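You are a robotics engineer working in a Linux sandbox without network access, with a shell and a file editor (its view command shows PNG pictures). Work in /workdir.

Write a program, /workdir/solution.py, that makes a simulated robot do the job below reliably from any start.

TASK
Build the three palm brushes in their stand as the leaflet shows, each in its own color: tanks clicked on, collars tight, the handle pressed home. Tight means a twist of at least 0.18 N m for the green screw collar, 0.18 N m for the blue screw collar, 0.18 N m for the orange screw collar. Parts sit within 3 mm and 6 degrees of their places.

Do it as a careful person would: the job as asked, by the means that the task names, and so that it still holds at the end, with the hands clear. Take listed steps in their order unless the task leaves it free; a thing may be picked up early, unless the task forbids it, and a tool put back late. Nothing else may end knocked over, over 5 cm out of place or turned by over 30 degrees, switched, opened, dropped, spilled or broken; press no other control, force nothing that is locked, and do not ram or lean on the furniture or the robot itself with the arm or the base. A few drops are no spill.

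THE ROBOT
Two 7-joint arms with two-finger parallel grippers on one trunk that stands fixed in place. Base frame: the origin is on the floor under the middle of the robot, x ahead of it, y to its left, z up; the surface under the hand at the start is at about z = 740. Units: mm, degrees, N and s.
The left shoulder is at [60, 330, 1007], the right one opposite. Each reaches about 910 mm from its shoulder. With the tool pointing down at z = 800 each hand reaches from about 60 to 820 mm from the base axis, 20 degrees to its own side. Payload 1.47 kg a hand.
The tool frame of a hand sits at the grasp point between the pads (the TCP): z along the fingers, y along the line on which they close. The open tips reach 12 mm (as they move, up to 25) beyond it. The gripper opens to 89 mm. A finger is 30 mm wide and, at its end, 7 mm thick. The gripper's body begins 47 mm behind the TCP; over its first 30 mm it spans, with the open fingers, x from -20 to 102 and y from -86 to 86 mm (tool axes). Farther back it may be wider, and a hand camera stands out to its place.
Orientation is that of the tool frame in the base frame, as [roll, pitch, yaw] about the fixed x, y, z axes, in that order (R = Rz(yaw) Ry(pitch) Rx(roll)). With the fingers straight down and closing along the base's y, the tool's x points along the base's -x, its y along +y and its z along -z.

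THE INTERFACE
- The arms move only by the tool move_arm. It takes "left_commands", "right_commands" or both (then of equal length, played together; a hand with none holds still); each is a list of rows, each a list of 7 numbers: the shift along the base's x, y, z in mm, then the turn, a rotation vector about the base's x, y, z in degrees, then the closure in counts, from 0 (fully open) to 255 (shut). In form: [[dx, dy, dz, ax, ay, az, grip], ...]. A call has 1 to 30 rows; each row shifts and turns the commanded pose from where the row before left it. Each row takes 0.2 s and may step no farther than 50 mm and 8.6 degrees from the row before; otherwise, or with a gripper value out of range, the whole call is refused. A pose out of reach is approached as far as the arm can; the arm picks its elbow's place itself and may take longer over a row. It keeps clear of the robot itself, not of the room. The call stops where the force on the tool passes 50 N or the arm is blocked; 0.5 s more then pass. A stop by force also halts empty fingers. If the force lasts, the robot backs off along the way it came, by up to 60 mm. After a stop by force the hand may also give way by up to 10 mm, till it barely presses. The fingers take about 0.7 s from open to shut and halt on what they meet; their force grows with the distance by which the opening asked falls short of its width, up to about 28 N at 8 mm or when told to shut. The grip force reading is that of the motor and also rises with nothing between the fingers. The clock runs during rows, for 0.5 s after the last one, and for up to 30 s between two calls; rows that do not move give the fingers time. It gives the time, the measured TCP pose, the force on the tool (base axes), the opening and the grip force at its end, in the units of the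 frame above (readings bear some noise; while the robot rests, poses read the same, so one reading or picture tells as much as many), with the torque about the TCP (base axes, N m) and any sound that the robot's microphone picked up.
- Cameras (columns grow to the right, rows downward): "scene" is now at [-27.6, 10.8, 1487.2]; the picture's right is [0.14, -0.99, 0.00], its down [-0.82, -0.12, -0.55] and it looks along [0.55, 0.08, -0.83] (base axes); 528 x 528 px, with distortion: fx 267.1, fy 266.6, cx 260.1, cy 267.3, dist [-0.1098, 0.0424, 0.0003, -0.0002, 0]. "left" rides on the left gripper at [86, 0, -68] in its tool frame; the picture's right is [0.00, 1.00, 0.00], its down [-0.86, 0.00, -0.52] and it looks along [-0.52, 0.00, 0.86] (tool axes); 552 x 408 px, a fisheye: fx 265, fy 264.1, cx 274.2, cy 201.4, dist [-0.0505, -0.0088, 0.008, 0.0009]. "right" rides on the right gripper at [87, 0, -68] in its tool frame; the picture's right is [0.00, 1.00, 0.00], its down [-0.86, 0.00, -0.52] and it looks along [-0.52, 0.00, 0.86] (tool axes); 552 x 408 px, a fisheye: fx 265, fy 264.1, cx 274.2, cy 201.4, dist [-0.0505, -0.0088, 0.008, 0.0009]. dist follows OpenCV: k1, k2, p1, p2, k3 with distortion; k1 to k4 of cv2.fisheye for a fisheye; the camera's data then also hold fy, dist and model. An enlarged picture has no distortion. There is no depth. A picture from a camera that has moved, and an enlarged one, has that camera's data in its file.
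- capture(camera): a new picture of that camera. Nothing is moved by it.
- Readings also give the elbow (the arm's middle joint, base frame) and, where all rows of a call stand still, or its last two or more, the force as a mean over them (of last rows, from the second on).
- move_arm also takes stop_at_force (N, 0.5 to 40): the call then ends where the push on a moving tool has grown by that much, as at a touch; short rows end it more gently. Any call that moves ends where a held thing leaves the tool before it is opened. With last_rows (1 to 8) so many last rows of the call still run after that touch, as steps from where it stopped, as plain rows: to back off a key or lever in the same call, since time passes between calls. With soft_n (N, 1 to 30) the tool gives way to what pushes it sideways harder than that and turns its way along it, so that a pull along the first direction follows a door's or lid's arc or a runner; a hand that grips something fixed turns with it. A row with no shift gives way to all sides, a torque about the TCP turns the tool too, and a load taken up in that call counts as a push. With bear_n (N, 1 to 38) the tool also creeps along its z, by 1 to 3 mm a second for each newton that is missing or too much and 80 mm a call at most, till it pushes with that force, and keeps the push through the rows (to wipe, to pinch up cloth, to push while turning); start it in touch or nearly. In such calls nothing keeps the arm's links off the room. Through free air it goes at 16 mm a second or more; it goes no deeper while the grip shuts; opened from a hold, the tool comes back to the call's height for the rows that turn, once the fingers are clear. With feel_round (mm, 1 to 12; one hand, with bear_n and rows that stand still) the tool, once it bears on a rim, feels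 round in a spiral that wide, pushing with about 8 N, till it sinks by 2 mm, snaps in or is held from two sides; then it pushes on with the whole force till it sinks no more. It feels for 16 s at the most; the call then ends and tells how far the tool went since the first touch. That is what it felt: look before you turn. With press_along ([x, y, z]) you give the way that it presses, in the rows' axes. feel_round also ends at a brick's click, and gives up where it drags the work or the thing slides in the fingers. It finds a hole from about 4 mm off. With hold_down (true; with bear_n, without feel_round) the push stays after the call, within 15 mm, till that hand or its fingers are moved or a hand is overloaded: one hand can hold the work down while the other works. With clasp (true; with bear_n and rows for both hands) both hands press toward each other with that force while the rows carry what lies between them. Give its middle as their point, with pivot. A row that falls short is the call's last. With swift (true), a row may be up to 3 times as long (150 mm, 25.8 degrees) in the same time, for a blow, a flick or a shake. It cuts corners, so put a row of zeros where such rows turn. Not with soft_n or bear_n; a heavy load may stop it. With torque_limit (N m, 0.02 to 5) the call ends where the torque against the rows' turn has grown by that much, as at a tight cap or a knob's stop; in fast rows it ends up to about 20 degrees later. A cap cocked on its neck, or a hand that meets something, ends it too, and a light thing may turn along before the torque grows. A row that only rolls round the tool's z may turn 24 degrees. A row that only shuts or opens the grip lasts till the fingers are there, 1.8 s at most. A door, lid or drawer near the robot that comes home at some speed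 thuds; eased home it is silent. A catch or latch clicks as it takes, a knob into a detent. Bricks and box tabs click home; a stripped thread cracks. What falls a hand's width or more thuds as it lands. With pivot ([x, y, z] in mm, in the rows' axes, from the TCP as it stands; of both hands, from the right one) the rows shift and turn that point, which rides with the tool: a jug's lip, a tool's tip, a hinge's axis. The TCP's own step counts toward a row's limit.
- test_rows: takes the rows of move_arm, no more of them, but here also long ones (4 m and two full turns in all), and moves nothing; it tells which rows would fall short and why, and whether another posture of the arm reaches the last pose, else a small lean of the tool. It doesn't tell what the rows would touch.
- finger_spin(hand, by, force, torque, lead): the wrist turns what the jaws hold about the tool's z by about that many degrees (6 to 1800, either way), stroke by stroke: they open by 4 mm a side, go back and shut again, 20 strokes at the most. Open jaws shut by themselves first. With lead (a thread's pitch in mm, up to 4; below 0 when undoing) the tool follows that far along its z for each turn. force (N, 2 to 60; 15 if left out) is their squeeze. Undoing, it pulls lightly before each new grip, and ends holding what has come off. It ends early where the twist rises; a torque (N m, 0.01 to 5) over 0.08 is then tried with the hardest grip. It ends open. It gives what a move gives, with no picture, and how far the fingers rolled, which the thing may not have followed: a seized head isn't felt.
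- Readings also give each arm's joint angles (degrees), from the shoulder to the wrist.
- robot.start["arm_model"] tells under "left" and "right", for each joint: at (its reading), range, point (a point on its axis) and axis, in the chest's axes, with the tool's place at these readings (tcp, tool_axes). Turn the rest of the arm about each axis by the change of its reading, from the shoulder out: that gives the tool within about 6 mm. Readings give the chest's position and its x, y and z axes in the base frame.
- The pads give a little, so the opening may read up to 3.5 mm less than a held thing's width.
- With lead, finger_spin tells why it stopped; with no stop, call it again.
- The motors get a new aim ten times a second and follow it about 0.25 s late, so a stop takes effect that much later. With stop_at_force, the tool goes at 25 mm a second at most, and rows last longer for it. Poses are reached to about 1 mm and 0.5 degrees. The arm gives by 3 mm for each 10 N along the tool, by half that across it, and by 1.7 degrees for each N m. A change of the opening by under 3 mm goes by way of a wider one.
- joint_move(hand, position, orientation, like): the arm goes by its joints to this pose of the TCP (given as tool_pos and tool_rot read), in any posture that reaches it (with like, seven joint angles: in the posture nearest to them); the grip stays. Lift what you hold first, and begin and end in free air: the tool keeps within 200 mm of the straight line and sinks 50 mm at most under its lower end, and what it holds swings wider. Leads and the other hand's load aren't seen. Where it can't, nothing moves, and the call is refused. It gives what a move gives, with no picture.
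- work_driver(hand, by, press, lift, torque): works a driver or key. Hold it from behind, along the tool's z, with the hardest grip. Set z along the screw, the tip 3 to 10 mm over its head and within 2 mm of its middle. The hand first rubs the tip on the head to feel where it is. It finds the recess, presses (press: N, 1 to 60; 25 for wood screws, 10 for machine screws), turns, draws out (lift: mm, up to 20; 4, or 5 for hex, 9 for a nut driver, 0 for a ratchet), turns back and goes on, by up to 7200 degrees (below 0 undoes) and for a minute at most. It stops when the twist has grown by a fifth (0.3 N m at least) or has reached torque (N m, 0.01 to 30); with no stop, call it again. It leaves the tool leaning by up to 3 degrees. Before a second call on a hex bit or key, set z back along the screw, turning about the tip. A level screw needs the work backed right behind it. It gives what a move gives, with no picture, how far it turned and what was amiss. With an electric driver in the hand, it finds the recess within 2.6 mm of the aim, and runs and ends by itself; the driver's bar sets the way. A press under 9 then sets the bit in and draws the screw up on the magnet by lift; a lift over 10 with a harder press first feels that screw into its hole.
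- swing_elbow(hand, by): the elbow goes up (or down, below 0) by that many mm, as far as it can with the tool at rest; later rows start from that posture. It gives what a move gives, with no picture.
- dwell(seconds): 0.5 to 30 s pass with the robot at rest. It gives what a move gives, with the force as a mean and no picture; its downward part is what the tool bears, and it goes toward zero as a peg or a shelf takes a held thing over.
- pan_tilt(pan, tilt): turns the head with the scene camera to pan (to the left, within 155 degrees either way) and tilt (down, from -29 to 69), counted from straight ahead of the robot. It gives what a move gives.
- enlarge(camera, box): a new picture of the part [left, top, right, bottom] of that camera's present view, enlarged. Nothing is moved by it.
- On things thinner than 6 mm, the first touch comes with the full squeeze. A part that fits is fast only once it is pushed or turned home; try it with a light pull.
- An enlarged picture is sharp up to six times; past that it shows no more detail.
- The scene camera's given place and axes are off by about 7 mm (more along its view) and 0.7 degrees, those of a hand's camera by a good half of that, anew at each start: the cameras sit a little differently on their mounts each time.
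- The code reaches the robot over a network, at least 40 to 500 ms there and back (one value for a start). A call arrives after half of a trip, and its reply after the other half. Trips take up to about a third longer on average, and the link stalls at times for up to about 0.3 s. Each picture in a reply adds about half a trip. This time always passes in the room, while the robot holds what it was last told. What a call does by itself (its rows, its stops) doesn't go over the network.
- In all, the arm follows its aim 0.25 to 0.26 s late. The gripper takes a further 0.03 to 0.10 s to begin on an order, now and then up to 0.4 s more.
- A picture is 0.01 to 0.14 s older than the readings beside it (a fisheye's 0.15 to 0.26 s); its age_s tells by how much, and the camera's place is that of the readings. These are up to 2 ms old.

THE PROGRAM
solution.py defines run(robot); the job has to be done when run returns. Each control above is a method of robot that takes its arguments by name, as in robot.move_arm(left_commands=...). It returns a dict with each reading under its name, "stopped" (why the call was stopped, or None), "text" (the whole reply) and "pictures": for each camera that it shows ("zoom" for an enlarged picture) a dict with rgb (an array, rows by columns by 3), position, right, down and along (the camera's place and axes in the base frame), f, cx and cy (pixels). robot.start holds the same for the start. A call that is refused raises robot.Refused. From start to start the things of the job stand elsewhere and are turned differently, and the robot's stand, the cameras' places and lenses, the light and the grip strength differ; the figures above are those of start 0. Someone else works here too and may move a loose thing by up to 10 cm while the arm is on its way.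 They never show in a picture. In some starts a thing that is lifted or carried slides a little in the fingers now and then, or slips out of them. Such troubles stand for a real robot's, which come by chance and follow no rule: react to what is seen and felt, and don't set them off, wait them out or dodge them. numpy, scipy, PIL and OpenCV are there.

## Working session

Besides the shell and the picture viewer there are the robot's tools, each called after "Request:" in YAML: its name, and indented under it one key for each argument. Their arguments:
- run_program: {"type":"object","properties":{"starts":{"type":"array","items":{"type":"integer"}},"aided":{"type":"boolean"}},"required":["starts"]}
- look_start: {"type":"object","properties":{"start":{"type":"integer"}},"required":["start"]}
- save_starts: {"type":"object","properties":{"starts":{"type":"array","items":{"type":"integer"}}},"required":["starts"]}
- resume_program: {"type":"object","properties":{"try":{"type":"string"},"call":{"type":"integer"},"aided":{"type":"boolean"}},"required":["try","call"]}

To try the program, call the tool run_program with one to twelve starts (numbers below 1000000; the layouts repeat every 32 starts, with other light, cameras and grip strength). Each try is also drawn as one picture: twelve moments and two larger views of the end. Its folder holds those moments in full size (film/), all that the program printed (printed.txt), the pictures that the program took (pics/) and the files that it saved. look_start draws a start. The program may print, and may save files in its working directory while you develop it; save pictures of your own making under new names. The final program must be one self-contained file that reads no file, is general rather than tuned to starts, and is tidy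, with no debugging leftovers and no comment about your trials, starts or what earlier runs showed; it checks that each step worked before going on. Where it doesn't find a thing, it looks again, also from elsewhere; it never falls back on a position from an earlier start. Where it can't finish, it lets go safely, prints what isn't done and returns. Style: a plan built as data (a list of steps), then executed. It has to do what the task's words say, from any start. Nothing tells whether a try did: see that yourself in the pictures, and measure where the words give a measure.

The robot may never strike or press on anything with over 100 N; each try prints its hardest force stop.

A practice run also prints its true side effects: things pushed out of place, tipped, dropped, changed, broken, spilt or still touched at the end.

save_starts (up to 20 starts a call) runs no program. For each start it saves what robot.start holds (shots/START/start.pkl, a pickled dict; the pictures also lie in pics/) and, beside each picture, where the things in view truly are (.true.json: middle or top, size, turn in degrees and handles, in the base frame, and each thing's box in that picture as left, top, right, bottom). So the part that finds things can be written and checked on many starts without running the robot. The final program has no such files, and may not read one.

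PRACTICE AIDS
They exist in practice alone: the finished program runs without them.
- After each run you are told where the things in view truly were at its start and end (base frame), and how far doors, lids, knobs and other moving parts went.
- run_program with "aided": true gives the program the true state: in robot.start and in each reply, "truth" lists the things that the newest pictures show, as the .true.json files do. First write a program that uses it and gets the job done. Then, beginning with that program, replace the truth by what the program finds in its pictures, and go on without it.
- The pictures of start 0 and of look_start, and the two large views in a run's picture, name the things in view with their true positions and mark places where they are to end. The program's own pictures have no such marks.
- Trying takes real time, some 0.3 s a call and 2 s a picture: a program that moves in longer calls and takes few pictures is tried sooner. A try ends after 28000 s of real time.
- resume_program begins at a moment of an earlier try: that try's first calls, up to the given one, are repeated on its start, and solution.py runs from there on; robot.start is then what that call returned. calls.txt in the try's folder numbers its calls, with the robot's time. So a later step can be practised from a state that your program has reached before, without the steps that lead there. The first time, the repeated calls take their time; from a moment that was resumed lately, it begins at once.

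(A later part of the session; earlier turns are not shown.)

```bash
cd /workdir && cat src/d1_camera.py src/d2_stand.py src/d3_fit.py src/d4_survey.py
```

```text
# ------------------------------------------------------------------ cameras

# Hue, its tolerance, and the least and the greatest saturation. Tanks are pale.
PAINTS = {
    "red": (357, 12, 0.4, 1.1), "white": (0, 200, -0.1, 0.2), "wood": (35, 9, 0.3, 0.8),
    "green": (100, 25, 0.45, 1.1), "pale green": (92, 25, 0.15, 0.75),
    "blue": (217, 18, 0.45, 1.1), "pale blue": (213, 22, 0.14, 0.65),
    "orange": (22, 11, 0.6, 1.1), "pale orange": (27, 11, 0.25, 0.8),
}
TABLE_PAINTS = ("pale orange", "wood")
DIRECTIONS, MARGIN = 12, 65
CROSS = cv2.getStructuringElement(cv2.MORPH_CROSS, (3, 3))


class View:
    """An enlarged picture with the true frame of its camera."""

    def __init__(self, picture, camera, gains):
        self.camera = camera
        self.f, self.centre = picture["f"], vec(picture["cx"], picture["cy"])
        self.raw = np.asarray(picture["rgb"])
        self.gains = gains
        self.hidden = np.zeros(self.raw.shape[:2], np.uint8)
        self.paints = {}

    @cached_property
    def rgb(self):
        balanced = self.raw.astype(np.float32) * (self.gains / self.gains.min()).astype(np.float32)
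        return cv2.GaussianBlur(np.minimum(balanced / 255, 1), (0, 0), 0.8)

    @cached_property
    def hsv(self):
        return cv2.split(cv2.cvtColor(self.rgb, cv2.COLOR_RGB2HSV))

    def reduced(self, factor):
        """The same view with fewer pixels."""
        if factor > 0.8:
            return self
        size = round(len(self.raw) * factor)
        factor = size / len(self.raw)
        cx, cy = (self.centre + 0.5) * factor - 0.5
        rgb, hidden = (cv2.resize(image, None, fx=factor, fy=factor, interpolation=cv2.INTER_AREA)
                       for image in (self.raw, self.hidden))
        view = View(dict(rgb=rgb, f=self.f * factor, cx=cx, cy=cy), self.camera, self.gains)
        view.hidden = hidden
        return view

    def project(self, points):
        local = self.camera.into(points)
        return local[..., :2] / np.maximum(local[..., 2:], 1) * self.f + self.centre

    def rays(self, pixels):
        flat = (np.asarray(pixels, float) - self.centre) / self.f
        return unit(np.concatenate([flat, np.ones_like(flat[..., :1])], axis=-1)) @ self.camera.R.T

    def hit(self, pixels, z):
        """Where the rays of these pixels meet the level z."""
        rays = self.rays(pixels)
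        return self.camera.p + rays * (z - self.camera.p[2]) / np.minimum(rays[..., 2:], -1e-3)

    def scale(self, point):
        """Pixels per mm at a point."""
        return self.f / max(self.camera.into(point)[2], 20)

    def shows(self, pixels, border=3):
        rows, columns = self.hidden.shape
        inside = np.all((pixels >= border) & (pixels <= vec(columns, rows) - 1 - border), axis=-1)
        return inside & (sample(self.hidden, pixels) == 0)

    def hide(self, points, margin=3):
        """Leave out the part of the picture that the hull of these points covers."""
        cover(self.hidden, self.project(points), 255, margin)

    def hue_near(self, color, within):
        return np.abs(wrap(self.hsv[0] - PAINTS[color][0])) < within

    def paint(self, name):
        """From 0 to 1, how much each pixel looks like this paint."""
        if name not in self.paints:
            (hue, saturation, value), (middle, tolerance, low, high) = self.hsv, PAINTS[name]
            darkest = min(1.15 * np.quantile(value, 0.3), 0.8) if name == "white" else 0.08
            self.paints[name] = (ramp(tolerance - np.abs(wrap(hue - middle)), 4) * ramp(value - darkest, 0.1)
                                 * ramp(saturation - low, 0.1) * ramp(high - saturation, 0.1))
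        return self.paints[name]

    @cached_property
    def tone(self):
        """The picture on a scale where steps count alike in light and in shade."""
        return np.log(self.rgb + 0.15)

    @cached_property
    def gradient(self):
        """Strength and direction of the edge at each pixel."""
        dx, dy = (cv2.Sobel(self.tone, cv2.CV_32F, *order, scale=1 / 8) for order in ((1, 0), (0, 1)))
        xx, yy, xy = (np.sum(product, axis=2) for product in (dx * dx, dy * dy, dx * dy))
        return np.sqrt(np.hypot(xx - yy, 2 * xy)), np.arctan2(2 * xy, xx - yy) / 2

    @cached_property
    def grain(self):
        return max(0.012, 2.5 * float(np.median(self.gradient[0])))

    @cached_property
    def edge_maps(self):
        """For faint and for bold edges, and for each direction: whether one runs nearby, from 0 to 1."""
        strength, direction = self.gradient
        crest = strength / cv2.dilate(strength + 1e-6, np.ones((5, 5)))
        facing = [np.minimum(1.5 * crest, 1) * cv2.pow(np.cos(direction - np.pi * i / DIRECTIONS), 14)
                  for i in range(DIRECTIONS)]
        return self.padded(*(cv2.dilate(way * strength ** 2 / (strength ** 2 + least ** 2), CROSS)
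                             for least in (self.grain, self.grain + 0.02) for way in facing))

    @cached_property
    def shown_map(self):
        return self.padded(np.float32(1))

    def paint_map(self, name):
        if (name, MARGIN) not in self.paints:
            self.paints[name, MARGIN] = self.padded(self.paint(name))
        return self.paints[name, MARGIN]

    def padded(self, *layers):
        """Maps that are 0 where the picture is hidden, and in a margin round it."""
        return np.array([np.pad(layer * (self.hidden == 0), MARGIN) for layer in layers], np.float32)


def patches(maps, layers, pixels, span):
    """The values of padded maps round each pixel: every second one, span of them each way."""
    windows = np.lib.stride_tricks.sliding_window_view(maps, (4 * span + 1,) * 2, axis=(1, 2))[..., ::2, ::2]
    x, y = np.clip(np.round(pixels).astype(int) + MARGIN - 2 * span, 0, np.array(windows.shape[2:0:-1]) - 1).T
    return windows[layers, y, x].reshape(len(pixels), (2 * span + 1) ** 2)


def cover(image, pixels, value, margin):
    """Fill the hull of these pixels, and a margin round it."""
    hull = cv2.convexHull(np.clip(pixels, -5000, 5000).astype(np.int32))
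    cv2.fillConvexPoly(image, hull, value)
    cv2.polylines(image, [hull], True, value, 2 * margin + 1)


def ramp(x, width):
    return np.clip(x / width + 0.5, 0, 1).astype(np.float32)


def sample(image, pixels):
    """Bilinear values of an image at pixels of any shape."""
    pixels = np.asarray(pixels, np.float32)
    if pixels.size == 0:
        return np.zeros(pixels.shape[:-1] + image.shape[2:], image.dtype)
    grid = pixels.reshape(len(pixels) if pixels.ndim > 1 else 1, -1, 2)
    values = cv2.remap(image, grid, None, cv2.INTER_LINEAR, borderMode=cv2.BORDER_REPLICATE)
    return values.reshape(pixels.shape[:-1] + image.shape[2:])


class Eye:
    """A camera, with the correction of its given place and of its color cast."""

    def __init__(self, link, name, lens):
        self.link, self.name, self.lens = link, name, lens
        self.correction = Frame(np.zeros(3))    # in the camera's axes
        self.offset = np.zeros(3)               # in the base's axes
        self.gains = np.ones(3)

    @staticmethod
    def given(picture):
        axes = np.array([picture["right"], picture["down"], picture["along"]]).T
        return Frame(picture["position"], Rotation.from_matrix(axes).as_matrix())

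    def pixel(self, local):
        """Where points given in the camera's axes lie in its plain picture."""
        lens = self.lens
        flat = local[:, :2] / np.maximum(local[:, 2:], 1)
        r = np.maximum(norm(flat, axis=1, keepdims=True), 1e-9)
        k = lens.get("dist", np.zeros(4))
        if lens.get("model") == "fisheye":
            a = np.arctan(r)
            flat = flat / r * a * (1 + k[0] * a ** 2 + k[1] * a ** 4 + k[2] * a ** 6 + k[3] * a ** 8)
        else:
            flat = flat * (1 + k[0] * r ** 2 + k[1] * r ** 4)
        return flat * vec(lens["f"], lens.get("fy", lens["f"])) + vec(lens["cx"], lens["cy"])

    def look(self, camera, point, radius):
        """An enlarged view of what lies within radius of a point, the camera being about here."""
        local = camera.into(point)
        pixels = self.pixel(local + radius * np.array([[1, 0, 0], [-1, 0, 0], [0, 1, 0], [0, -1, 0]]))
        rows, columns = np.shape(self.lens["rgb"])[:2]
        low, high = pixels.min(axis=0), pixels.max(axis=0)
        half = np.clip((high - low).max() / 2, columns / 13, min(rows, columns) / 2)
        middle = np.clip((low + high) / 2, half, vec(columns, rows) - half)
        box = np.r_[middle - half, middle + half].round().astype(int).tolist()
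        picture = self.link("enlarge", camera=self.name, box=box)["pictures"]["zoom"]
        return View(picture, self.given(picture).shifted(self.offset) @ self.correction, self.gains)
# ------------------------------------------------------------------ the stand and calibration

Dot = namedtuple("Dot", "centre area rim")


def seat_place(color, order):
    return vec(0, SEAT_PITCH * (1 - order.index(color)), PLATE_Z)


def beyond(stand, points, surface):
    """How far points lie outside the outline of the table, the board or the plate."""
    return (np.abs(stand.into(points)[..., :2] - surface.centre) - surface.half).max(axis=-1)


def grounds_near(stand, point, margin):
    """The heights of the surfaces that lie under a point, give or take a margin."""
    plate, board = beyond(stand, point, PLATE), beyond(stand, point, BOARD)
    return [z for z, there in ((PLATE_Z, plate <= margin), (BOARD_Z, board <= margin and plate >= -margin),
                               (TABLE_Z, board >= -margin)) if there]


def centre_and_area(rim):
    moments = cv2.moments((rim[:, :2] - rim[0, :2]).astype(np.float32))
    area = max(moments["m00"], 1e-6)
    return rim[0] + vec(moments["m10"] / area, moments["m01"] / area, 0), area


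def dots_in(view, color):
    """Round patches of a color, of the size of a seat's dot, on a pale ground."""
    _, saturation, value = view.hsv
    chroma = saturation * value
    mask = (view.hue_near(color, 25) & (saturation > 0.33)).astype(np.uint8)
    count, labels, stats, _ = cv2.connectedComponentsWithStats(mask)
    for label in range(1, count):
        x, y, w, h, size = stats[label]
        if size < 60 or not view.shows(vec([x, y], [x + w, y + h]), 5).all():
            continue
        window = np.s_[y - 4:y + h + 4, x - 4:x + w + 4]
        patch = (labels[window] == label).astype(np.uint8)
        near = cv2.dilate(patch, np.ones((7, 7), np.uint8))
        middle = (np.median(chroma[window][patch > 0]) + np.median(chroma[window][near == 0])) / 2
        fine = cv2.resize(chroma[window] * near, None, fx=4, fy=4) > middle
        outlines = cv2.findContours(fine.astype(np.uint8), cv2.RETR_EXTERNAL, cv2.CHAIN_APPROX_NONE)[0]
        if not outlines:
            continue
        rim = (max(outlines, key=len)[:, 0] + 0.5) / 4 - 0.5 + (x - 4, y - 4)
        on_plate = view.hit(rim, PLATE_Z)
        centre, area = centre_and_area(on_plate)
        if abs(area / DOT_AREA - 1) < 0.25 and norm(on_plate - centre, axis=1).std() < 1.0:
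            yield Dot(centre, area, rim)


def stand_in(view):
    """The stand's frame and the colors of its seats from left to right, or None."""
    found = [[(color, dot.centre) for dot in dots_in(view, color)] for color in COLORS]
    for triple in itertools.product(*found):
        order, (left, middle, right) = zip(*sorted(triple, key=lambda dot: -dot[1][1]))
        if abs(norm(left - right) - 2 * SEAT_PITCH) < 10 and norm((left + right) / 2 - middle) < 4:
            return Frame(middle * vec(1, 1, 0), spin(UP * (heading(left - right) - 90))), order
    return None


def grey_gains(view, stand):
    """Factors for red, green and blue that make the board look grey."""
    grid = stand.out(lattice(np.arange(-400, 400, 10), np.arange(-400, 400, 10), [BOARD_Z])[:, :3])
    pixels = view.project(grid[(beyond(stand, grid, BOARD) < -15) & (beyond(stand, grid, PLATE) > 20)])
    colors = sample(view.raw.astype(np.float32), pixels[view.shows(pixels)]) + 1
    return np.median(colors.mean(axis=1, keepdims=True) / colors, axis=0)


def solve_camera(views, stand, order, camera_doubt, stand_doubt):
    """A camera's correction, and the stand as the camera then sees it, from views of the dots."""
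    seen = [(view, seat_place(color, order), view.rays(dot.rim) @ view.camera.R)
            for view in views for color in order for dot in dots_in(view, color)
            if norm(dot.centre - stand.out(seat_place(color, order))) < 45]

    def unpack(x):
        return Frame(x[:3], spin(x[3:6])), stand @ Frame(x[6:9], spin(UP * x[9]))

    def misses(x):
        correction, frame = unpack(x)
        found = []
        for view, place, rays in seen:
            camera, place = view.camera @ correction, frame.out(place)
            rays = rays @ camera.R.T
            centre, _ = centre_and_area(camera.p + rays * (place[2] + 0.2 - camera.p[2]) / rays[:, 2:])
            found.append((centre - place)[:2] / 0.12)
        doubts = [camera_doubt] * 3 + [camera_doubt / 9] * 3 + [stand_doubt, stand_doubt, 0.3, stand_doubt]
        return np.r_[x / doubts, np.ravel(found)]

    if len(seen) < 2 * len(views):
        raise Trouble("too few of the stand's dots were seen")
    solved = least_squares(misses, np.zeros(10), lambda x: slopes(misses, x), loss="soft_l1", f_scale=2)
    if np.median(np.abs(solved.fun[10:])) > 3:
        raise Trouble("the views of the stand do not agree")
    correction, frame = unpack(solved.x)
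    return correction, Frame(frame.p * vec(1, 1, 0), frame.R)


def slopes(function, x, step=0.02):
    here = function(x)
    return np.array([(function(x + step * axis) - here) / step for axis in np.eye(len(x))]).T


def solve_offset(tools, cameras):
    """The constant shift between the given places of a hand's camera and its tool's readings."""
    rows = [np.c_[tool.R, np.eye(3)] for tool in tools] + [np.c_[np.zeros((3, 3)), np.eye(3) * 0.3]]
    gaps = [camera.p - tool.p for tool, camera in zip(tools, cameras)] + [np.zeros(3)]
    return -np.linalg.lstsq(np.vstack(rows), np.concatenate(gaps), rcond=None)[0][3:]
# ------------------------------------------------------------------ fitting parts to pictures


def drawn(view, sight):
    """The pixels of the edge points, and the direction across each edge."""
    pixels = view.project(sight.points)
    along = unit(view.project(sight.points + sight.tangents * 0.1) - pixels)
    across = along[:, ::-1] * [1, -1]
    outward = view.project(sight.points + sight.outward * 0.1) - pixels
    return pixels, across * np.where(np.sum(across * outward, axis=1, keepdims=True) < 0, -1, 1)


def nearest_edges(view, part, reach):
    """For the part's edge points, the lines in the picture on which they should lie."""
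    sight = part.sight(view.camera.p)
    pixels, across = drawn(view, sight)
    span = max(reach * view.scale(part.centre), 2.0)
    steps = np.arange(-np.ceil(span) - 2, np.ceil(span) + 3)
    probes = pixels[:, None] + across[:, None] * steps[:, None]
    tone, paint = sample(view.tone, probes), sample(view.paint(part.paint), probes)
    strength = norm(tone[:, 2:] - tone[:, :-2], axis=2) / 2
    before, here, after = strength[:, :-2], strength[:, 1:-1], strength[:, 2:]
    leaving = (paint[:, :-4] - paint[:, 4:]) * sight.rimmed[:, None]
    merit = (np.sqrt(here) * (here >= before) * (here > after) * np.exp(leaving)
             * np.exp(-(steps[2:-2] / span) ** 2 * 1.5))
    best = np.arange(len(pixels)), merit.argmax(axis=1)
    before, here, after = before[best], here[best], after[best]
    offset = steps[2:-2][best[1]] + (after - before) / np.maximum(4 * here - 2 * before - 2 * after, 1e-6)
    weights = sight.weights * here ** 2 / (here ** 2 + view.grain ** 2) * view.shows(pixels)
    good = (merit[best] > 0) & (weights > 0)
    return sight.points[good], across[good], (np.sum(pixels * across, axis=1) + offset)[good], weights[good]


def fit(view, part, *rules, reaches=(3, 2, 1.2, 0.7, 0.5)):
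    """Move a part till its edges lie on those of the picture. Rules give further misses to keep small."""
    for reach in reaches:
        points, across, lines, weights = nearest_edges(view, part, reach)
        if len(points) < 8:
            break
        start, local, scale = part, part.frame.into(points), view.scale(part.centre)
        blur = max(0.5 / scale, 0.12)

        def moved(x):
            return start.at(start.frame.turned(x[3:], start.centre).shifted(x[:3]))

        def misses(x):
            there = moved(x)
            gaps = (np.sum(view.project(there.frame.out(local)) * across, axis=1) - lines) / scale
            return np.concatenate([gaps, x / 10] + [np.ravel(rule(there)) for rule in rules])

        here, slope, x = misses(np.zeros(6)), slopes(misses, np.zeros(6)), np.zeros(6)
        trust = np.ones(len(here))
        for softness in (1, 0.5, 0.3):
            gaps = (here + slope @ x)[:len(points)]
            trust[:len(points)] = 30 * weights / blur ** 2 / (1 + (gaps / max(softness * reach, blur)) ** 2) ** 2
            x = -np.linalg.solve(slope.T * trust @ slope, slope.T * trust @ here)
        part = moved(x)
    return part


def scores(view, part, span=0):
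    """From 0 to 1, how well the part matches when shifted by up to span steps of two pixels each way."""
    sight = part.sight(view.camera.p)
    pixels, across = drawn(view, sight)
    facing = np.arctan2(across[:, 1], across[:, 0])

    def share(maps, spots, unseen, weights=1.0, layers=0):
        weights = np.ones(len(spots), np.float32) * np.float32(weights)
        weights /= np.maximum(weights.sum(axis=-1, keepdims=True), 1e-9)
        shown = weights @ patches(view.shown_map, 0, spots, span)
        missing = 0.3 * (1 - shown)
        return (weights @ patches(maps, layers, spots, span) + missing * unseen) / (shown + missing)

    layers = np.round(facing / np.pi * DIRECTIONS).astype(int) % DIRECTIONS + DIRECTIONS * sight.outer
    sectors = np.cos(facing - np.arange(4)[:, None] * np.pi / 4) ** 4
    edges = share(view.edge_maps, pixels, 0.2, sectors * sight.weights, layers)
    paint = view.paint_map(part.paint)
    body = share(paint, view.project(sight.body), 0.7)
    score = (edges.mean(axis=0) + edges.min(axis=0)) / 2 * (0.2 + 0.8 * np.minimum(body / 0.75, 1))
    if part.shows_from is None and part.paint not in TABLE_PAINTS:  # its paint must end where it ends
        rim = pixels + across * max(2.5, 1.5 * view.scale(part.centre))
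        bare = len(sight.bare) / (len(sight.bare) + len(sight.body))
        score *= 1 - 0.6 * share(paint, rim[sight.rimmed], 0, sight.weights[sight.rimmed])
        score *= 1 - bare * share(paint, view.project(sight.bare), 0)
    return score


def pointing(axis, within):
    return lambda part: np.degrees(part.frame.axis - axis) / within


def bottom_at(z, within=0.1):
    return lambda part: (part.bottom - z) / within


def scored(view, part):
    part.score = float(scores(view, part)[0])
    return part


def slid(view, part, pixel, bottom):
    """The part with its middle on a pixel's ray and its lowest point at a height."""
    above = part.centre[2] - part.bottom
    return part.shifted(view.hit(pixel, bottom + above) - part.centre)


def best_shift(view, part, within):
    """The part moved on its level, by up to within mm, to where it matches best."""
    span = min(int(within * view.scale(part.centre) / 2) + 1, MARGIN // 4)
    found = scores(view, part, span)
    shift = 2 * (vec(*divmod(found.argmax(), 2 * span + 1))[::-1] - span)
    part = slid(view, part, view.project(part.centre) + shift, part.bottom)
    part.score = found.max()
    return part


def coarse(view, shape, point):
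    return view.reduced(max(32 / shape.bound, 0.9) / view.scale(point))


ATTITUDES = [Frame.along(np.zeros(3), spin(level(360 * i / count) * tilt) @ UP)
             for tilt, count in ((0, 1), (180, 1), (22, 8), (42, 12), (66, 12), (90, 24), (114, 12),
                                 (138, 10), (158, 6))
             for i in range(count)]


def search(view, kind, color, pixel, stand, raised=0.0):
    """The pose in which a part at about this pixel matches best. It may be raised to a given height."""
    point = view.hit(pixel, max(BOARD_Z, raised) + SHAPES[kind].height / 2)
    small = coarse(view, SHAPES[kind], point)
    tries = []
    for frame in ATTITUDES:
        part = Part(kind, color, frame)
        ground = min(grounds_near(stand, point, 0 if part.lies_flat else part.shape.bound))
        tries.append(best_shift(small, slid(view, part, pixel, max(ground, raised)), 0.6 * part.shape.bound))
    best = sorted(tries, key=lambda part: -part.score)[:6]
    if best[0].score < 0.3:
        return best[0]
    return max((settle(view, small, part, stand) for part in {tries[0], *best} if part.score > 0.7 * best[0].score),
               key=lambda part: part.score)


def can_rest(part, ground, stand, margin):
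    """Whether the ground lies under the part's foot, and nothing higher is in the part's way."""
    heights = part.corners[:, 2]
    sunk = any(np.any((beyond(stand, part.corners, surface) < -margin) & (heights < surface.top - 4))
               for surface in (BOARD, PLATE))
    return not sunk and ground in grounds_near(stand, part.corners[heights < ground + 1.5].mean(axis=0), margin)


def settle(view, small, part, stand):
    """Fit a loose part, first freely and then resting on the ground that is under it."""
    level_rules = [pointing(part.frame.axis, 0.1)] if abs(part.frame.axis[2]) > 0.9999 else []
    rough = bottom_at(part.bottom, 8)
    part = fit(small, part, rough, *level_rules, reaches=(4, 3, 2, 1))
    part = fit(view, part, rough, *level_rules, reaches=(1.5, 0.7))
    scale, bottom = view.scale(part.centre), part.bottom
    doubt = 3 + 0.6 * view.f / scale ** 2 / part.shape.bound
    for ground in sorted((TABLE_Z, BOARD_Z, PLATE_Z), key=lambda z: abs(z - bottom)):
        there = slid(view, part, view.project(part.centre), ground)
        if abs(ground - bottom) < doubt and can_rest(there, ground, stand, 1.5 + 3 / scale):
            part = fit(view, there, bottom_at(ground), *level_rules, reaches=(0.8, 0.5))
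            propped = len(grounds_near(stand, part.centre, part.shape.bound)) > 1
            scored(view, part).score += 0.05 * len(level_rules) - 0.06 * (not part.lies_flat and not propped)
            return part
    scored(view, part).score -= 0.08
    return part


def track(view, part, within, *rules):
    """Fit a part that is known to lie about so, up to within mm off."""
    small = coarse(view, part.shape, part.centre)
    part = fit(small, best_shift(small, part, within), *rules, reaches=(3, 1.5))
    return scored(view, fit(view, part, *rules, reaches=(1.5, 0.8, 0.5)))


def in_fingers(view, tool, part):
    """Fit a held part, which may have slid or turned between the pads."""
    x, y, z = tool.R.T
    part = part.showing_from(0)

    def between(there):
        flat = 0 if there.shape.round else there.frame.R[:, 0] @ y
        return (there.centre - tool.p) @ y / 0.7, np.degrees(there.frame.axis @ y) / 0.7, np.degrees(flat) / 0.5

    def unmoved(there):
        return (there.centre - part.centre) @ z / 0.3, *np.degrees(there.frame.axis - part.frame.axis) / 0.7

    small = coarse(view, part.shape, part.centre)
    starts = [scored(small, part.at(part.frame.turned(y * turn, tool.p + 15 * z).shifted(x * across + z * along)))
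              for turn in range(-20, 21, 10) for across in range(-9, 10, 3) for along in range(-6, 13, 3)]
    starts = [part] + sorted(starts, key=lambda start: -start.score)[:4]
    free = max((scored(view, fit(view, fit(small, start, between), between, reaches=(1.2, 0.7, 0.5)))
                for start in starts), key=lambda there: there.score)
    if norm(free.centre - part.centre) < 2 and angle(free.frame.axis, part.frame.axis) < 3:
        free = scored(view, fit(view, free, between, unmoved, reaches=(0.7, 0.5)))
    return free.showing_from(None)
# ------------------------------------------------------------------ finding things

SEEN, SURE = 0.48, 0.72     # the scores from which a fit counts as a sighting, and as a sure one


def leaflet_in(view, stand):
    """The leaflet's frame: origin in the middle of its foot, y along the foot, z up its face."""
    width, height = LEAFLET_SIZE
    foot, side = np.linspace(-0.47, 0.47, 24) * width, np.linspace(0.04, 0.45, 8) * height
    rim = vec(*[(0, y, 0) for y in foot], *[(0, s * width / 2, z) for s in (-1, 1) for z in side])
    inward = vec(*[(0, 0, 1) for _ in foot], *[(0, -s, 0) for s in (-1, 1) for _ in side])
    pale = view.rgb.min(axis=2)

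    def frame(place):
        return stand @ Frame([*place[:2], TABLE_Z], spin(UP * place[2]) @ spin([0, LEAFLET_LEAN, 0]))

    def contrast(place, gap):
        inside, outside = (sample(pale, view.project(frame(place).out(rim + s * inward))) for s in (gap, -gap))
        return np.clip((inside - outside) / (inside + outside + 0.02), -0.25, 0.25).mean()

    best = vec(230, 0, 0)
    for step, counts in ((16, (7, 18, 6)), (6, (3, 3, 3)), (2.5, (2, 2, 2))):
        places = itertools.product(*(range(-count, count + 1) for count in counts))
        best = max((best + vec(*place) * step * [1, 1, 0.25] for place in places),
                   key=lambda place: contrast(place, step))
    return frame(best) if contrast(best, 4) > 0.1 else None


def clues(view, paint, stand):
    """From 0 to 1, where in the picture it is worth searching for a part with this paint."""
    rows, columns = view.hidden.shape
    points = view.hit(np.mgrid[:columns, :rows].T, BOARD_Z + 8)
    off_table, off_board = (beyond(stand, points, surface) for surface in (TABLE, BOARD))
    found = view.paint(paint) * (off_table < 15) * (view.hidden == 0)
    if paint in TABLE_PAINTS:   # on the table only sharp edges tell
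        sharp = cv2.erode(found, np.ones((7, 7))) * ramp(view.gradient[0] - view.grain - 0.03, 0.02)
        found = found * np.maximum(cv2.dilate(sharp * (off_table < -18), np.ones((9, 9))), off_board < -15)
    if paint == "white":        # only small bright patches tell
        size = int(26 * view.scale(points[rows // 2, columns // 2]))
        value = view.hsv[2]
        ground = cv2.morphologyEx(value, cv2.MORPH_OPEN, np.ones((size, size)))
        found = found * ramp(value / (ground + 0.01) - 1.2, 0.2)
    return found.astype(np.float32)


def parts_in(views, wanted, stand):
    """The wanted parts, given as pairs of kind and color, as far as the views show them."""
    models = [Part(kind, color, None) for kind, color in sorted(set(wanted))]
    paints = sorted({model.paint for model in models}, key=lambda paint: ("pale" in paint, paint))
    found = []
    for paint, view in itertools.product(paints, views):
        alike = [model for model in models if model.paint == paint]
        scale = view.scale(view.hit(vec(*view.hidden.shape[::-1]) / 2, BOARD_Z))
        radius = int(0.6 * scale * min(model.shape.radius for model in alike)) + 1
        left = clues(view, paint, stand)
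        for _ in range(8):
            for part in found:
                if part.score > SURE:
                    cover(left, view.project(part.corners), 0, 3)
            _, most, _, pixel = cv2.minMaxLoc(cv2.GaussianBlur(left, (0, 0), radius))
            if most < 0.25:
                break
            cv2.circle(left, pixel, 2 * radius, 0, -1)
            found += [search(view, model.kind, model.color, vec(*pixel), stand) for model in alike]
    return sort_out([part for part in found if part.score > SEEN], wanted)


def sort_out(sightings, wanted):
    """The best sightings: no more of a part than are wanted, and no two in one place."""
    wanted, parts = list(wanted), []
    for part in sorted(sightings, key=lambda part: -part.score):
        if (part.kind, part.color) in wanted and not any(part.overlaps(other) for other in parts):
            wanted.remove((part.kind, part.color))
            parts.append(part)
    return parts
```

```bash
cd /workdir && cat src/e_room.py src/f_arm.py src/g_bench.py src/h_plan.py
```

```text
# ------------------------------------------------------------------ obstacles


class Block:
    """An obstacle: a box, or a cylinder about z if only radius and half height are given."""

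    def __init__(self, frame, half):
        self.frame, self.half = frame, vec(*half)
        self.bound = norm(self.half)

    def distance(self, points):
        local = self.frame.into(points)
        if len(self.half) == 2:
            local = np.stack([np.hypot(local[..., 0], local[..., 1]), local[..., 2]], axis=-1)
        outside = np.abs(local) - self.half
        return norm(np.maximum(outside, 0), axis=-1) + np.minimum(outside.max(axis=-1), 0)


class Cluster:
    """An obstacle made of balls (x, y, z, radius) given in a frame."""

    def __init__(self, frame, balls):
        self.points, self.radii = frame.out(balls[:, :3]), balls[:, 3]
        self.frame = Frame(self.points.mean(axis=0))
        self.bound = (norm(self.points - self.frame.p, axis=1) + self.radii).max()

    def distance(self, points):
        return (norm(points[..., None, :] - self.points, axis=-1) - self.radii).min(axis=-1)


def nearby(blocks, point, within):
    return [block for block in blocks if block.distance(point) < within]


def clearance(blocks, frame, balls, enough=30.0):
    """Least distance between the blocks and balls given in a frame."""
    points = frame.out(balls[:, :3])
    middles = np.array([block.frame.p for block in blocks]).reshape(-1, 3)
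    gaps = cdist(middles, points) - balls[:, 3] - np.reshape([block.bound for block in blocks], (-1, 1))
    least = enough
    for i in np.flatnonzero(gaps.min(axis=1) < enough):
        near = gaps[i] < least
        if near.any():
            least = min(least, (blocks[i].distance(points[near]) - balls[near, 3]).min())
    return least


def lattice(xs, ys, zs, radius=0.0):
    return np.array(list(itertools.product(xs, ys, zs, [radius])), float)


PAD_HALF_WIDTH = 15.0
PAD_LENGTH = 38.0
FULL_OPENING = 88.5
HAND_BODY = np.vstack([
    lattice([-13, 0, 13], np.linspace(-42, 42, 7), [-57], 12),
    lattice([-14, 14], np.linspace(-38, 38, 5), [-75, -95], 17),
    lattice([-15, 15], [-33, 0, 33], [-115, -138], 23),
    lattice([-43], [-8, 8], [-90, -106], 17),
    lattice([0], [0], [-165], 44),
    lattice([0], [-50], [-165], 20),
    lattice([0], [0], [-205, -245], 52),
    lattice([87], [0], [-80], 25),
    lattice([65], [0], [-98], 14),
    lattice([47], [0], [-112], 14),
])


def tip_reach(opening):
    """How far the finger tips stand beyond the TCP at this opening."""
    return 25.5 - 57 + np.sqrt(57 ** 2 - (opening / 2 - 7.5) ** 2)


def finger_balls(opening):
    y, tip = opening / 2, tip_reach(opening)
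    across = np.linspace(-PAD_HALF_WIDTH, PAD_HALF_WIDTH, 7)
    one = np.vstack(
        [lattice(across, [y, y + 7], tip - vec(0, 5, 12, 20, 29, PAD_LENGTH)),
         lattice([-3, 3], [y + 8], tip - vec(15, 23, 31, 39), 5.5),
         lattice([-7, 0, 7], [y + 11], tip - vec(45, 55), 7.5)]
        + [lattice([0], [y + 13 + s], [tip - 48 - s], 9) for s in (7, 14, 21, 28)])
    return np.vstack([one, one * vec(1, -1, 1, 1)])


def hand_balls(opening):
    return np.vstack([finger_balls(opening), HAND_BODY])
# ------------------------------------------------------------------ arms

SHUT = 255
MAX_ROWS = 30


class Link:
    """The connection to the robot; keeps the newest readings and the sounds heard."""

    def __init__(self, robot):
        self.robot = robot
        self.readings = robot.start
        self.sounds = []

    def __call__(self, control, **arguments):
        try:
            reply = getattr(self.robot, control)(**arguments)
        except self.robot.Refused as refusal:
            raise Trouble(f"{control} was refused: {refusal}") from refusal
        if "left_tool_pos" in reply:
            self.readings = reply
        self.sounds += [line for line in reply["text"].splitlines() if line.startswith("heard")]
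        return reply

    def heard(self, *words):
        return any(word in sound for sound in self.sounds for word in words)


class Chain:
    """Kinematics of one arm."""

    def __init__(self, model, chest):
        self.zero = vec(*model["at"])
        self.low, self.high = (np.array(model["range"]) + [8, -8]).T
        self.low[3], self.high[3] = 32, 162     # neither stretched nor folded
        self.points = chest.out(model["point"])
        self.axes = unit(np.array(model["axis"]) @ chest.R.T)
        self.tool = chest @ Frame(model["tcp"], np.array(model["tool_axes"]).T)

    def forward(self, joints):
        """The tool's frame, and a point on and the axis of each joint."""
        R, p = np.eye(3), np.zeros(3)
        points, axes = [], []
        for point, axis, turn in zip(self.points, self.axes, joints - self.zero):
            points.append(p + R @ point)
            axes.append(R @ axis)
            R = R @ spin(axis * turn)
            p = points[-1] - R @ point
        return Frame(p, R) @ self.tool, np.array(points), np.array(axes)

    def solve(self, joints, goal, rounds=8, elbow=None):
        """The nearest joint angles for a tool frame, or None. elbow fixes the third joint."""
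        joints = joints.copy()
        if elbow is not None:
            joints[2] = elbow
        for _ in range(rounds):
            tool, points, axes = self.forward(joints)
            miss = np.r_[(goal.p - tool.p) / 300, cv2.Rodrigues(goal.R @ tool.R.T)[0].ravel()]
            if norm(miss) < 3e-3:
                return joints
            jacobian = np.vstack([np.cross(axes, tool.p - points).T / 300, axes.T])
            if elbow is not None:
                jacobian[:, 2] = 0
            step = jacobian.T @ np.linalg.solve(jacobian @ jacobian.T + 1e-4 * np.eye(6), miss)
            joints += np.degrees(step) * min(1, 0.4 / np.abs(step).max())
        return None

    def allowed(self, joints):
        return bool(np.all((joints > self.low) & (joints < self.high)))

    def follow(self, joints, path):
        """The postures along a path of tool frames, or None if the arm cannot follow it."""
        low, high = np.minimum(self.low, joints - 2), np.maximum(self.high, joints + 2)
        postures = []
        for goal in path:
            before, joints = joints, self.solve(joints, goal)
            if joints is None or np.any((joints < low) | (joints > high)):
                return None
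            if np.abs(joints - before).max() > 40:
                return None
            postures.append(joints)
        return postures

    def postures(self, goal):
        """Postures with the elbow up for a tool frame."""
        bearing = heading(goal.p - 270 * goal.axis - self.points[0]) * self.axes[0][2]
        if norm(goal.p - 270 * goal.axis - self.points[0]) > 730:
            return
        for elbow, wrist in itertools.product((5, -25, 35), ((0, 60), (0, -50))):
            joints = vec(bearing - elbow, 25, elbow, 110, *wrist, 0)
            tool, _, axes = self.forward(joints)
            turn = goal.R @ (spin(swing(tool.axis, goal.axis)) @ tool.R).T
            joints[6] = rotvec(turn) @ goal.axis * np.sign(axes[6] @ tool.axis)
            joints = self.solve(joints, goal, rounds=25, elbow=elbow)
            if joints is not None and self.allowed(wrap(joints)):
                yield wrap(joints)

    def limb_balls(self, joints):
        """Balls around the forearm and the wrist."""
        tool, points, _ = self.forward(joints)
        forearm = np.linspace(points[3], points[4], 7)
        wrist = (points[4] + tool.out([0, 0, -225])) / 2
        return np.c_[np.vstack([forearm, wrist]), np.full(8, 54.0)]


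def sweep(start, goal, step, turn, long_way=False):
    """Tool frames from start (left out) to goal, at most step mm and turn degrees apart."""
    (lean0, yaw0), (lean1, yaw1) = lean_and_yaw(start.R), lean_and_yaw(goal.R)
    twist = wrap(yaw1 - yaw0)
    if long_way:
        twist -= np.copysign(360, twist)
    total = np.hypot(twist, norm(lean1 - lean0)) + 0.3 * min(abs(twist), norm(lean1 - lean0))
    count = int(np.ceil(max(norm(goal.p - start.p) / step, total / turn, 1)))
    return [Frame(start.p + s * (goal.p - start.p),
                  spin(lean0 + s * (lean1 - lean0)) @ downward(yaw0 + s * twist))
            for s in np.linspace(0, 1, count + 1)[1:]]


def rows_through(*corners, long_way=False):
    """Tool frames for a brisk move through these corners, with a pause in each."""
    path = []
    for a, b in zip(corners, corners[1:]):
        turns = norm(rotvec(b.R @ a.R.T)) > 0.01
        if turns or norm(b.p - a.p) > 0.01:
            path += sweep(a, b, 50, 18, long_way and turns) + [b]
    return path[:-1] or [corners[-1]]


# Rows to a first place, a move by the joints from there if needed, and rows to the goal.
Route = namedtuple("Route", "first posture last")


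class Arm:
    """One arm with its hand: readings, moves by rows, and routes around obstacles."""

    def __init__(self, link, side):
        self.link, self.side = link, side
        start = link.robot.start
        chest = Frame(start["chest position"], np.array(start["chest axes"]).T)
        self.chain = Chain(start["arm_model"][side], chest)
        self.shoulder = self.chain.points[0]
        outward = np.sign(self.shoulder[1])
        self.rest = Frame([300, 520 * outward, TABLE_Z + 290], downward(10 * outward))
        self.eye = Eye(link, side, start["pictures"][side])
        self.mount = self.tool.inverse() @ Eye.given(self.eye.lens)
        self.aim = self.tool
        self.closure = 0
        self.load = None        # the part in the fingers, in the tool's frame

    def reading(self, name):
        return self.link.readings[f"{self.side}_{name}"]

    @property
    def tool(self):
        turn = Rotation.from_euler("xyz", self.reading("tool_rot"), degrees=True)
        return Frame(self.reading("tool_pos"), turn.as_matrix())

    @property
    def joints(self):
        return vec(*self.reading("joint angles"))

    @property
    def opening(self):
        return self.reading("gripper_width")

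    @property
    def force(self):
        return vec(*self.reading("contact_force"))

    @property
    def twist(self):
        return self.reading("ft_torque")[2]

    def bearing(self, point):
        return heading(point - self.shoulder)

    def winding(self, tool):
        """About how far the wrist is rolled from its middle in this tool frame."""
        return wrap(lean_and_yaw(tool.R)[1] - self.bearing(tool.p - 270 * tool.axis))

    def effort(self, tool):
        """How little a tool frame suits the arm, coming from where it is."""
        winding = self.winding(tool)
        return (0.3 * angle(tool.axis, -UP) + 0.03 * abs(winding - self.winding(self.aim))
                + 0.03 * abs(winding) + 0.02 * norm(tool.p - self.shoulder))

    def reaches(self, first, *then):
        return any(self.chain.follow(joints, then) is not None for joints in self.chain.postures(first))

    def look(self, point, radius, fingers_hide=True):
        tool = self.tool
        view = self.eye.look(tool @ self.mount, point, radius)
        view.hide(tool.out(lattice([-24, 24], [-54, 54], [-45, -60])[:, :3]))
        if fingers_hide:
            y, tip = self.opening / 2, tip_reach(self.opening)
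            finger = np.vstack([lattice([-14, 14], [y, y + 12], [tip]), lattice([-14, 14], [y, y + 25], [-45])])
            for side in (1, -1):
                view.hide(tool.out(finger[:, :3] * [1, side, 1]))
        return view

    def play(self, path, still=0, **options):
        """Send the tool through these frames, one a row. Gives why it stopped, if it did."""
        path = list(path)
        path += [path[-1] if path else self.aim] * still
        for first in range(0, len(path), MAX_ROWS):
            rows = []
            for goal in path[first:first + MAX_ROWS]:
                row = np.r_[goal.p - self.aim.p, rotvec(goal.R @ self.aim.R.T)]
                rows.append(row.round(4).tolist() + [self.closure])
                self.aim = goal
            try:
                stopped = self.link("move_arm", **{f"{self.side}_commands": rows}, **options)["stopped"]
            except Trouble:
                self.aim = self.tool
                raise
            if stopped or "bear_n" in options or norm(self.aim.p - self.tool.p) > 12:
                self.aim = self.tool
            if stopped:
                return stopped
        return None

    def move(self, goal, step=20.0, turn=8.0, **options):
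        return self.play(sweep(self.aim, goal, step, turn), **options)

    def shift(self, by, **options):
        return self.move(self.aim.shifted(by), **options)

    def trim(self, goal, within=0.4, rounds=4):
        """Work off the small error that a move leaves."""
        for _ in range(rounds):
            miss = goal.p - self.tool.p
            if norm(miss[:2]) < within and abs(miss[2]) < 2 * within:
                return
            self.shift(miss * min(0.8, 3 / norm(miss)), still=1)

    def set_opening(self, opening):
        """Ask for this opening with the next rows."""
        self.closure = int(np.clip(round(252 - 2.83 * opening), 0, SHUT))

    def open(self, opening):
        self.set_opening(opening)
        self.play([], still=1)
        self.load = None

    def shut(self):
        self.closure = SHUT
        self.play([], still=1)

    def balls(self, opening=None):
        balls = hand_balls(max(self.opening, opening or 0))
        return balls if self.load is None else np.vstack([balls, self.load.balls()])

    def blocks(self):
        """The arm as an obstacle to the other one."""
        return [Cluster(self.tool, self.balls()), Cluster(BASE, self.chain.limb_balls(self.joints))]

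    def route(self, goal, blocks, opening=None, then=()):
        """A clear way to goal from which the arm can also go through the frames in then."""
        start, balls = self.aim, self.balls(opening)
        gaps = [clearance(blocks, end, balls) for end in (start, goal)]

        def clear(a, b, long_way=False):
            """Whether a leg keeps its distance; near the ends it may come as close as they are."""
            for frame in sweep(a, b, 20, 12, long_way):
                need = min([16] + [gap - 1.5 + 0.1 * norm(frame.p[:2] - end.p[:2])
                                   for end, gap in zip((start, goal), gaps)])
                if clearance(blocks, frame, balls, need + 1) < need:
                    return False
            return True

        def end_posture(joints, path):
            postures = self.chain.follow(joints, path)
            if postures and clearance(blocks, BASE, np.vstack([*map(self.chain.limb_balls, postures)]), 1) > 0:
                return postures[-1]
            return None

        def lifted(frame, height):
            return frame.shifted(UP * max(height - frame.p[2], 0))

        if gaps[1] < 3:
            return None
        top, awkward = max(start.p[2], goal.p[2]), None
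        long_way = abs(self.winding(goal) - self.winding(start)
                       + wrap(self.bearing(goal.p) - self.bearing(start.p))) > 180
        for height in (0, top, top + 25, top + 60, top + 110, top + 170):
            a, b = lifted(start, height), lifted(goal, height)
            if clear(a, b, long_way) and clear(start, a) and clear(b, goal):
                path = rows_through(start, a, b, goal, long_way=long_way)
                posture = end_posture(self.joints, path + list(then))
                if posture is not None and abs(posture[2]) < 55:
                    return Route([], None, path)
                if posture is not None:
                    awkward = Route([], None, path)
                    break
        for height, inward in itertools.product(TABLE_Z + vec(190, 260, 340), (0, 0.25, 0.5)):
            a, b = (lifted(end, height) for end in (start, goal))
            c, d = (end.shifted((self.shoulder + vec(380, 0, 0) - end.p) * [inward, inward, 0]) for end in (a, b))
            first, last = rows_through(start, a, c), [d] + rows_through(d, b, goal)
            joints = end_posture(self.joints, first)
            if joints is None or not (clear(start, a) and clear(a, c) and clear(d, b) and clear(b, goal)):
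                continue
            for posture in self.chain.postures(d):
                if end_posture(posture, last + list(then)) is not None and all(
                        clearance(blocks, self.chain.forward(between)[0], balls) > 25
                        and clearance(blocks, BASE, self.chain.limb_balls(between)) > 10
                        for between in np.linspace(joints, posture, 16)):
                    return Route(first, posture, last)
        return awkward

    def travel(self, route, still=2):
        stopped = self.play(route.first, swift=True)
        if route.posture is not None and not stopped:
            turn = Rotation.from_matrix(route.last[0].R).as_euler("xyz", degrees=True)
            stopped = self.link("joint_move", hand=self.side, position=route.last[0].p.tolist(),
                                orientation=turn.tolist(), like=route.posture.tolist())["stopped"]
            self.aim = self.tool
        stopped = stopped or self.play(route.last, still=still, swift=True)
        if stopped or norm(self.tool.p - route.last[-1].p) > 6:
            raise Trouble(f"the {self.side} hand did not arrive: {stopped or 'it fell short'}")
# ------------------------------------------------------------------ what stands where

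STACK = ("head", "valve", "tank", "plunger", "button", "collar")
OWN_COLORS = {"valve": "red", "plunger": "white", "handle": "wood"}


class Bench:
    """The stand, the leaflet and the parts, as they were last seen."""

    def __init__(self, stand, order, leaflet):
        self.stand, self.order, self.leaflet = stand, order, leaflet
        self.loose = []
        self.built = {}     # by kind and by the brush that it belongs to

    def unbuilt(self):
        places = [*itertools.product(STACK, COLORS), ("handle", None)]
        return [(kind, OWN_COLORS.get(kind, brush)) for kind, brush in places if (kind, brush) not in self.built]

    def stack(self, brush):
        return [self.built[kind, brush] for kind in STACK if (kind, brush) in self.built]

    def seat(self, kind, brush):
        """The part as it will sit when it has been put in."""
        if kind == "handle":
            place = self.stand.out([SOCKET_X, 0, 0])
        else:
            wide = [part for part in self.stack(brush)[:STACK.index(kind)] if part.shape.radius > 20]
            place = wide[-1].centre if wide else self.stand.out(seat_place(brush, self.order))
        return Part(kind, OWN_COLORS.get(kind, brush), Frame([*place[:2], FITTINGS[kind].seat], self.stand.R))

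    def grounds(self):
        return [Block(self.stand @ Frame([*surface.centre, surface.top - 20]), (*surface.half, 20))
                for surface in (TABLE, BOARD, PLATE)]

    def things(self, without=None):
        """All that stands on the ground, as obstacles."""
        width, height = LEAFLET_SIZE
        blocks = [Block(self.leaflet @ Frame([15, 0, height / 2]), (21, width / 2 + 8, height / 2 + 10))]
        blocks += [Block(self.stand @ Frame([x, y, top - 15]), (radius, 15)) for x, y, radius, top in POSTS]
        blocks += [block for part in self.loose if part is not without for block in part.blocks(3)]
        return blocks + [block for part in self.built.values() for block in part.blocks()]

    def blocks(self, without=None):
        return self.grounds() + self.things(without)

    def hide_in(self, view, parts):
        width, height = LEAFLET_SIZE
        face = self.leaflet.out(lattice([0], np.linspace(-0.5, 0.5, 22) * width, np.linspace(0, height, 16))[:, :3])
        face = face[view.camera.into(face)[:, 2] > 30]
        for hull in [face] * (len(face) > 0) + [hull for part in parts for hull in part.hulls()]:
            if view.camera.into(hull)[:, 2].min() > 20:
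                view.hide(hull, 2)

    def free_spots(self, near, count=10):
        """Level places with room round them, the best first."""
        grid = self.stand.out(lattice(np.arange(-165, 100, 20), np.arange(-300, 520, 20), [BOARD_Z + 8])[:, :3])
        room = np.min([block.distance(grid) for block in self.things()], axis=0)
        spots = []
        for i in np.argsort(0.12 * norm(grid - near, axis=1) - np.minimum(room, 100)):
            grounds = grounds_near(self.stand, grid[i], 42)
            if (room[i] > 42 and grounds in ([BOARD_Z], [TABLE_Z]) and len(spots) < count
                    and all(norm(grid[i] - spot) > 50 for spot in spots)):
                spots.append(vec(*grid[i, :2], grounds[0]))
        return spots
# ------------------------------------------------------------------ choosing grasps and placings

# What a grasp can be good for, with the cost of the detour that this means.
PURPOSES = {"seat": 0, "upright": 100, "lying": 200}
SKEWS = (0, 15, -15, 30, -30, 35, -45, 45, -55, 60, -60, 75, -75, 90, -90, 120, -120, 125, -145, 150, -150)
STANDOFF, LIFT, LEAST_GAP, MOST_LEAN = 65.0, 28.0, 1.2, 66.0

Grasp = namedtuple("Grasp", "cost arm tool width opening")
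Placing = namedtuple("Placing", "purpose goal hover route")


def standoff(tool):
    return tool.shifted(-STANDOFF * tool.axis)


def skewed(skew):
    """Tool axes in a part's frame: the fingers close across its axis and lean against it by skew."""
    return spin([0, skew, 0]) @ downward(0)


@lru_cache(None)
def holds(kind, band, skew, purpose):
    """Where the TCP may lie in a part's frame for a grasp, and what each falls short by; the best first."""
    shape, fitting, axes, tip = SHAPES[kind], FITTINGS[kind], skewed(skew), tip_reach(band.width)
    middle = UP * (band.low + band.high) / 2
    places = middle - lattice(np.arange(-16, 17, 2), [0], tip - np.arange(-8, 21, 0.75))[:, :3] @ axes.T

    def on_pad(points, side, end):
        x, _, z = np.moveaxis((points - places[:, None]) @ axes, 2, 0)
        return (np.abs(x) < PAD_HALF_WIDTH + side) & (z < tip + end) & (z > tip - PAD_LENGTH + 6), x, tip - z

    touch, across, depth = on_pad(UP * np.arange(band.low + 0.25, band.high, 0.5)[:, None], -3, -0.8)
    length = touch.sum(axis=1) / 2
    across, depth = (np.sum(values * touch, axis=1) / np.maximum(2 * length, 1) for values in (across, depth))
    lack = 40 / (np.minimum(length, 16) + 1) + 0.3 * np.abs(across) + 0.1 * np.abs(depth - 10)
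    wider = shape.edges[np.abs(shape.edges[:, 1]) > band.width / 2 + 0.5, :3]
    good = (length >= 2.5) & ~on_pad(wider, 1, 0.9)[0].any(axis=1)
    x, _, z = np.moveaxis(places[:, None] + vec([-PAD_HALF_WIDTH, 0, tip], [PAD_HALF_WIDTH, 0, tip]) @ axes.T, 2, 0)
    above = {"seat": z - fitting.free + fitting.drop, "upright": z, "lying": x * np.sign(skew) + shape.radius}
    good &= above[purpose].min(axis=1) > LEAST_GAP + 0.6
    order = np.argsort(lack[good])
    return places[good][order], lack[good][order]


def end_frames(purpose, shape, seat):
    """The ways a part may be turned when it is put down for a purpose."""
    tips = [spin([0, 90, 0]), spin([0, -90, 0])] if purpose == "lying" else [np.eye(3)]
    return [spin(UP * yaw) @ seat.frame.R @ tip for yaw in range(0, 360, 15 if shape.round else 180) for tip in tips]


def room_for(blocks, tool, width, opening):
    """How much room the hand has to come, to close and to lift; or to set down, to open and to leave."""
    shut, wide = hand_balls(width), hand_balls(opening)
    return min([clearance(blocks, tool.shifted(-back * tool.axis), wide, 14) for back in (0, 15, 38, STANDOFF)]
               + [clearance(blocks, tool.shifted(UP * up), shut, 14) for up in (0, LIFT / 2, LIFT)])


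class Planner:
    """Finds how a part can get to its seat, if need be by way of a stop on the board."""

    def __init__(self, bench, arms, seat):
        self.bench, self.arms, self.seat = bench, arms, seat
        self.can_seat = lru_cache(None)(self.can_seat)

    def others(self, arm):
        return [block for other in self.arms if other is not arm for block in other.blocks()]

    def can_seat(self, arm, band, skew):
        places, _ = holds(self.seat.kind, band, skew, "seat")
        grip, blocks = Frame(places[0], skewed(skew)), self.bench.blocks()
        release = self.seat.frame.p + UP * self.seat.fitting.drop
        tools = [Frame(release, axes) @ grip for axes in end_frames("seat", self.seat.shape, self.seat)]
        return any(room_for(blocks, tool, band.width, band.width + 10) > 0
                   and arm.reaches(tool.shifted(UP * 60), tool, standoff(tool))
                   for tool in sorted(tools, key=arm.effort))

    def options(self, part, purposes):
        """Hand, axes and purpose of every grasp to be thought of, each with the least that it costs."""
        part = part.facing(np.cross(UP, part.frame.axis) if 1 < part.tilt < 179 else level(90))
        for turn, skew in itertools.product(range(0, 360, 15 if part.shape.round else 180), SKEWS):
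            frame = part.frame @ Frame(np.zeros(3), spin(UP * turn))
            tool = Frame(part.centre, frame.R @ skewed(skew))
            if angle(tool.axis, -UP) > MOST_LEAN:
                continue
            for arm in self.arms:
                effort = arm.effort(tool) + 0.02 * norm(arm.aim.p - tool.p)
                for purpose, band in itertools.product(purposes, part.fitting.bands):
                    last_lean = skew - np.sign(skew) * 90 if purpose == "lying" else skew
                    if -62 < last_lean < 37 and (skew or purpose != "lying"):
                        yield PURPOSES[purpose] + 0.6 * abs(last_lean) + effort, arm, frame, skew, band, purpose

    def grasps(self, part, purposes=tuple(PURPOSES)):
        """The grasps that are possible, the best first."""
        things = nearby(self.bench.things(part), part.centre, 350)
        blocks = self.bench.grounds() + things
        close = nearby(blocks, part.centre, part.shape.bound + 45)
        waiting = []
        for cost, arm, frame, skew, band, purpose in sorted(self.options(part, purposes), key=lambda way: way[0]):
            while waiting and waiting[0].cost <= cost + 3:
                yield waiting.pop(0)
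            places, lacks = holds(part.kind, band, skew, purpose)
            if len(places) == 0 or purpose == "seat" and not self.can_seat(arm, band, skew):
                continue
            axes, places = frame.R @ skewed(skew), frame.out(places)
            for opening in band.width + vec(20, 9):
                tips = np.vstack([lattice(np.linspace(-1, 1, 5) * PAD_HALF_WIDTH, vec(w, w + 14, -w, -w - 14) / 2,
                                          [tip_reach(w)]) for w in (band.width, opening)])[:, :3] @ axes.T
                gaps = np.min([block.distance(places[:, None] + tips).min(axis=1) for block in close]
                              + [np.full(len(places), 3.0)], axis=0)
                best = np.argmin(lacks - gaps + 1000 * (gaps < LEAST_GAP))
                tool = Frame(places[best], axes)
                if (gaps[best] >= LEAST_GAP and room_for(blocks, tool, band.width, opening) >= LEAST_GAP - 0.1
                        and arm.reaches(standoff(tool), tool, tool.shifted(UP * LIFT))):
                    gaze = np.linspace([*standoff(tool).out(arm.mount.p), 0], [*part.centre, 12], 12)[:-2]
                    cost += (lacks[best] + 1.2 * (14 - room_for(things, tool, band.width, opening))
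                             + 0.5 * (band.width + 20 - opening) + 25 * (clearance(things, BASE, gaze) < 0))
                    waiting.append(Grasp(cost, arm, tool, band.width, opening))
                    waiting.sort(key=lambda grasp: grasp.cost)
                    break
        yield from waiting

    def placings(self, arm, purposes=tuple(PURPOSES)):
        """Where and how the part in this hand can be put, the best first."""
        load, blocks, width = arm.load, self.bench.blocks(), arm.opening
        for purpose in purposes:
            spots = [self.seat.frame.p] if purpose == "seat" else self.bench.free_spots(self.seat.centre)
            goals = [load.at(Frame(spot, axes)) for spot in spots for axes in end_frames(purpose, load.shape, self.seat)]
            if purpose == "seat":
                goals = [goal.shifted(UP * load.fitting.drop) for goal in goals]
                rise = load.fitting.mouth - load.fitting.seat + LIFT
            else:
                goals = [goal.shifted(goal.frame.p - [*goal.centre[:2], goal.bottom]) for goal in goals]
                rise = LIFT
            ways = [(6 * len(spots) * i // len(goals) // 6 * 6, goal, goal.frame @ load.frame.inverse())
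                    for i, goal in enumerate(goals)]
            for _, goal, tool in sorted(ways, key=lambda way: way[0] + arm.effort(way[2])):
                hover = tool.shifted(UP * rise)
                if (angle(tool.axis, -UP) > MOST_LEAN or room_for(blocks, tool, width, width + 10) < 0
                        or clearance(blocks, tool, HAND_BODY) < 4 or not arm.reaches(hover, tool, standoff(tool))):
                    continue
                if purpose == "lying" and not any(self.grasps(goal, ("seat", "upright"))):
                    continue
                route = arm.route(hover, blocks + self.others(arm), then=(tool, standoff(tool)))
                if route:
                    yield Placing(purpose, goal, hover, route)
```

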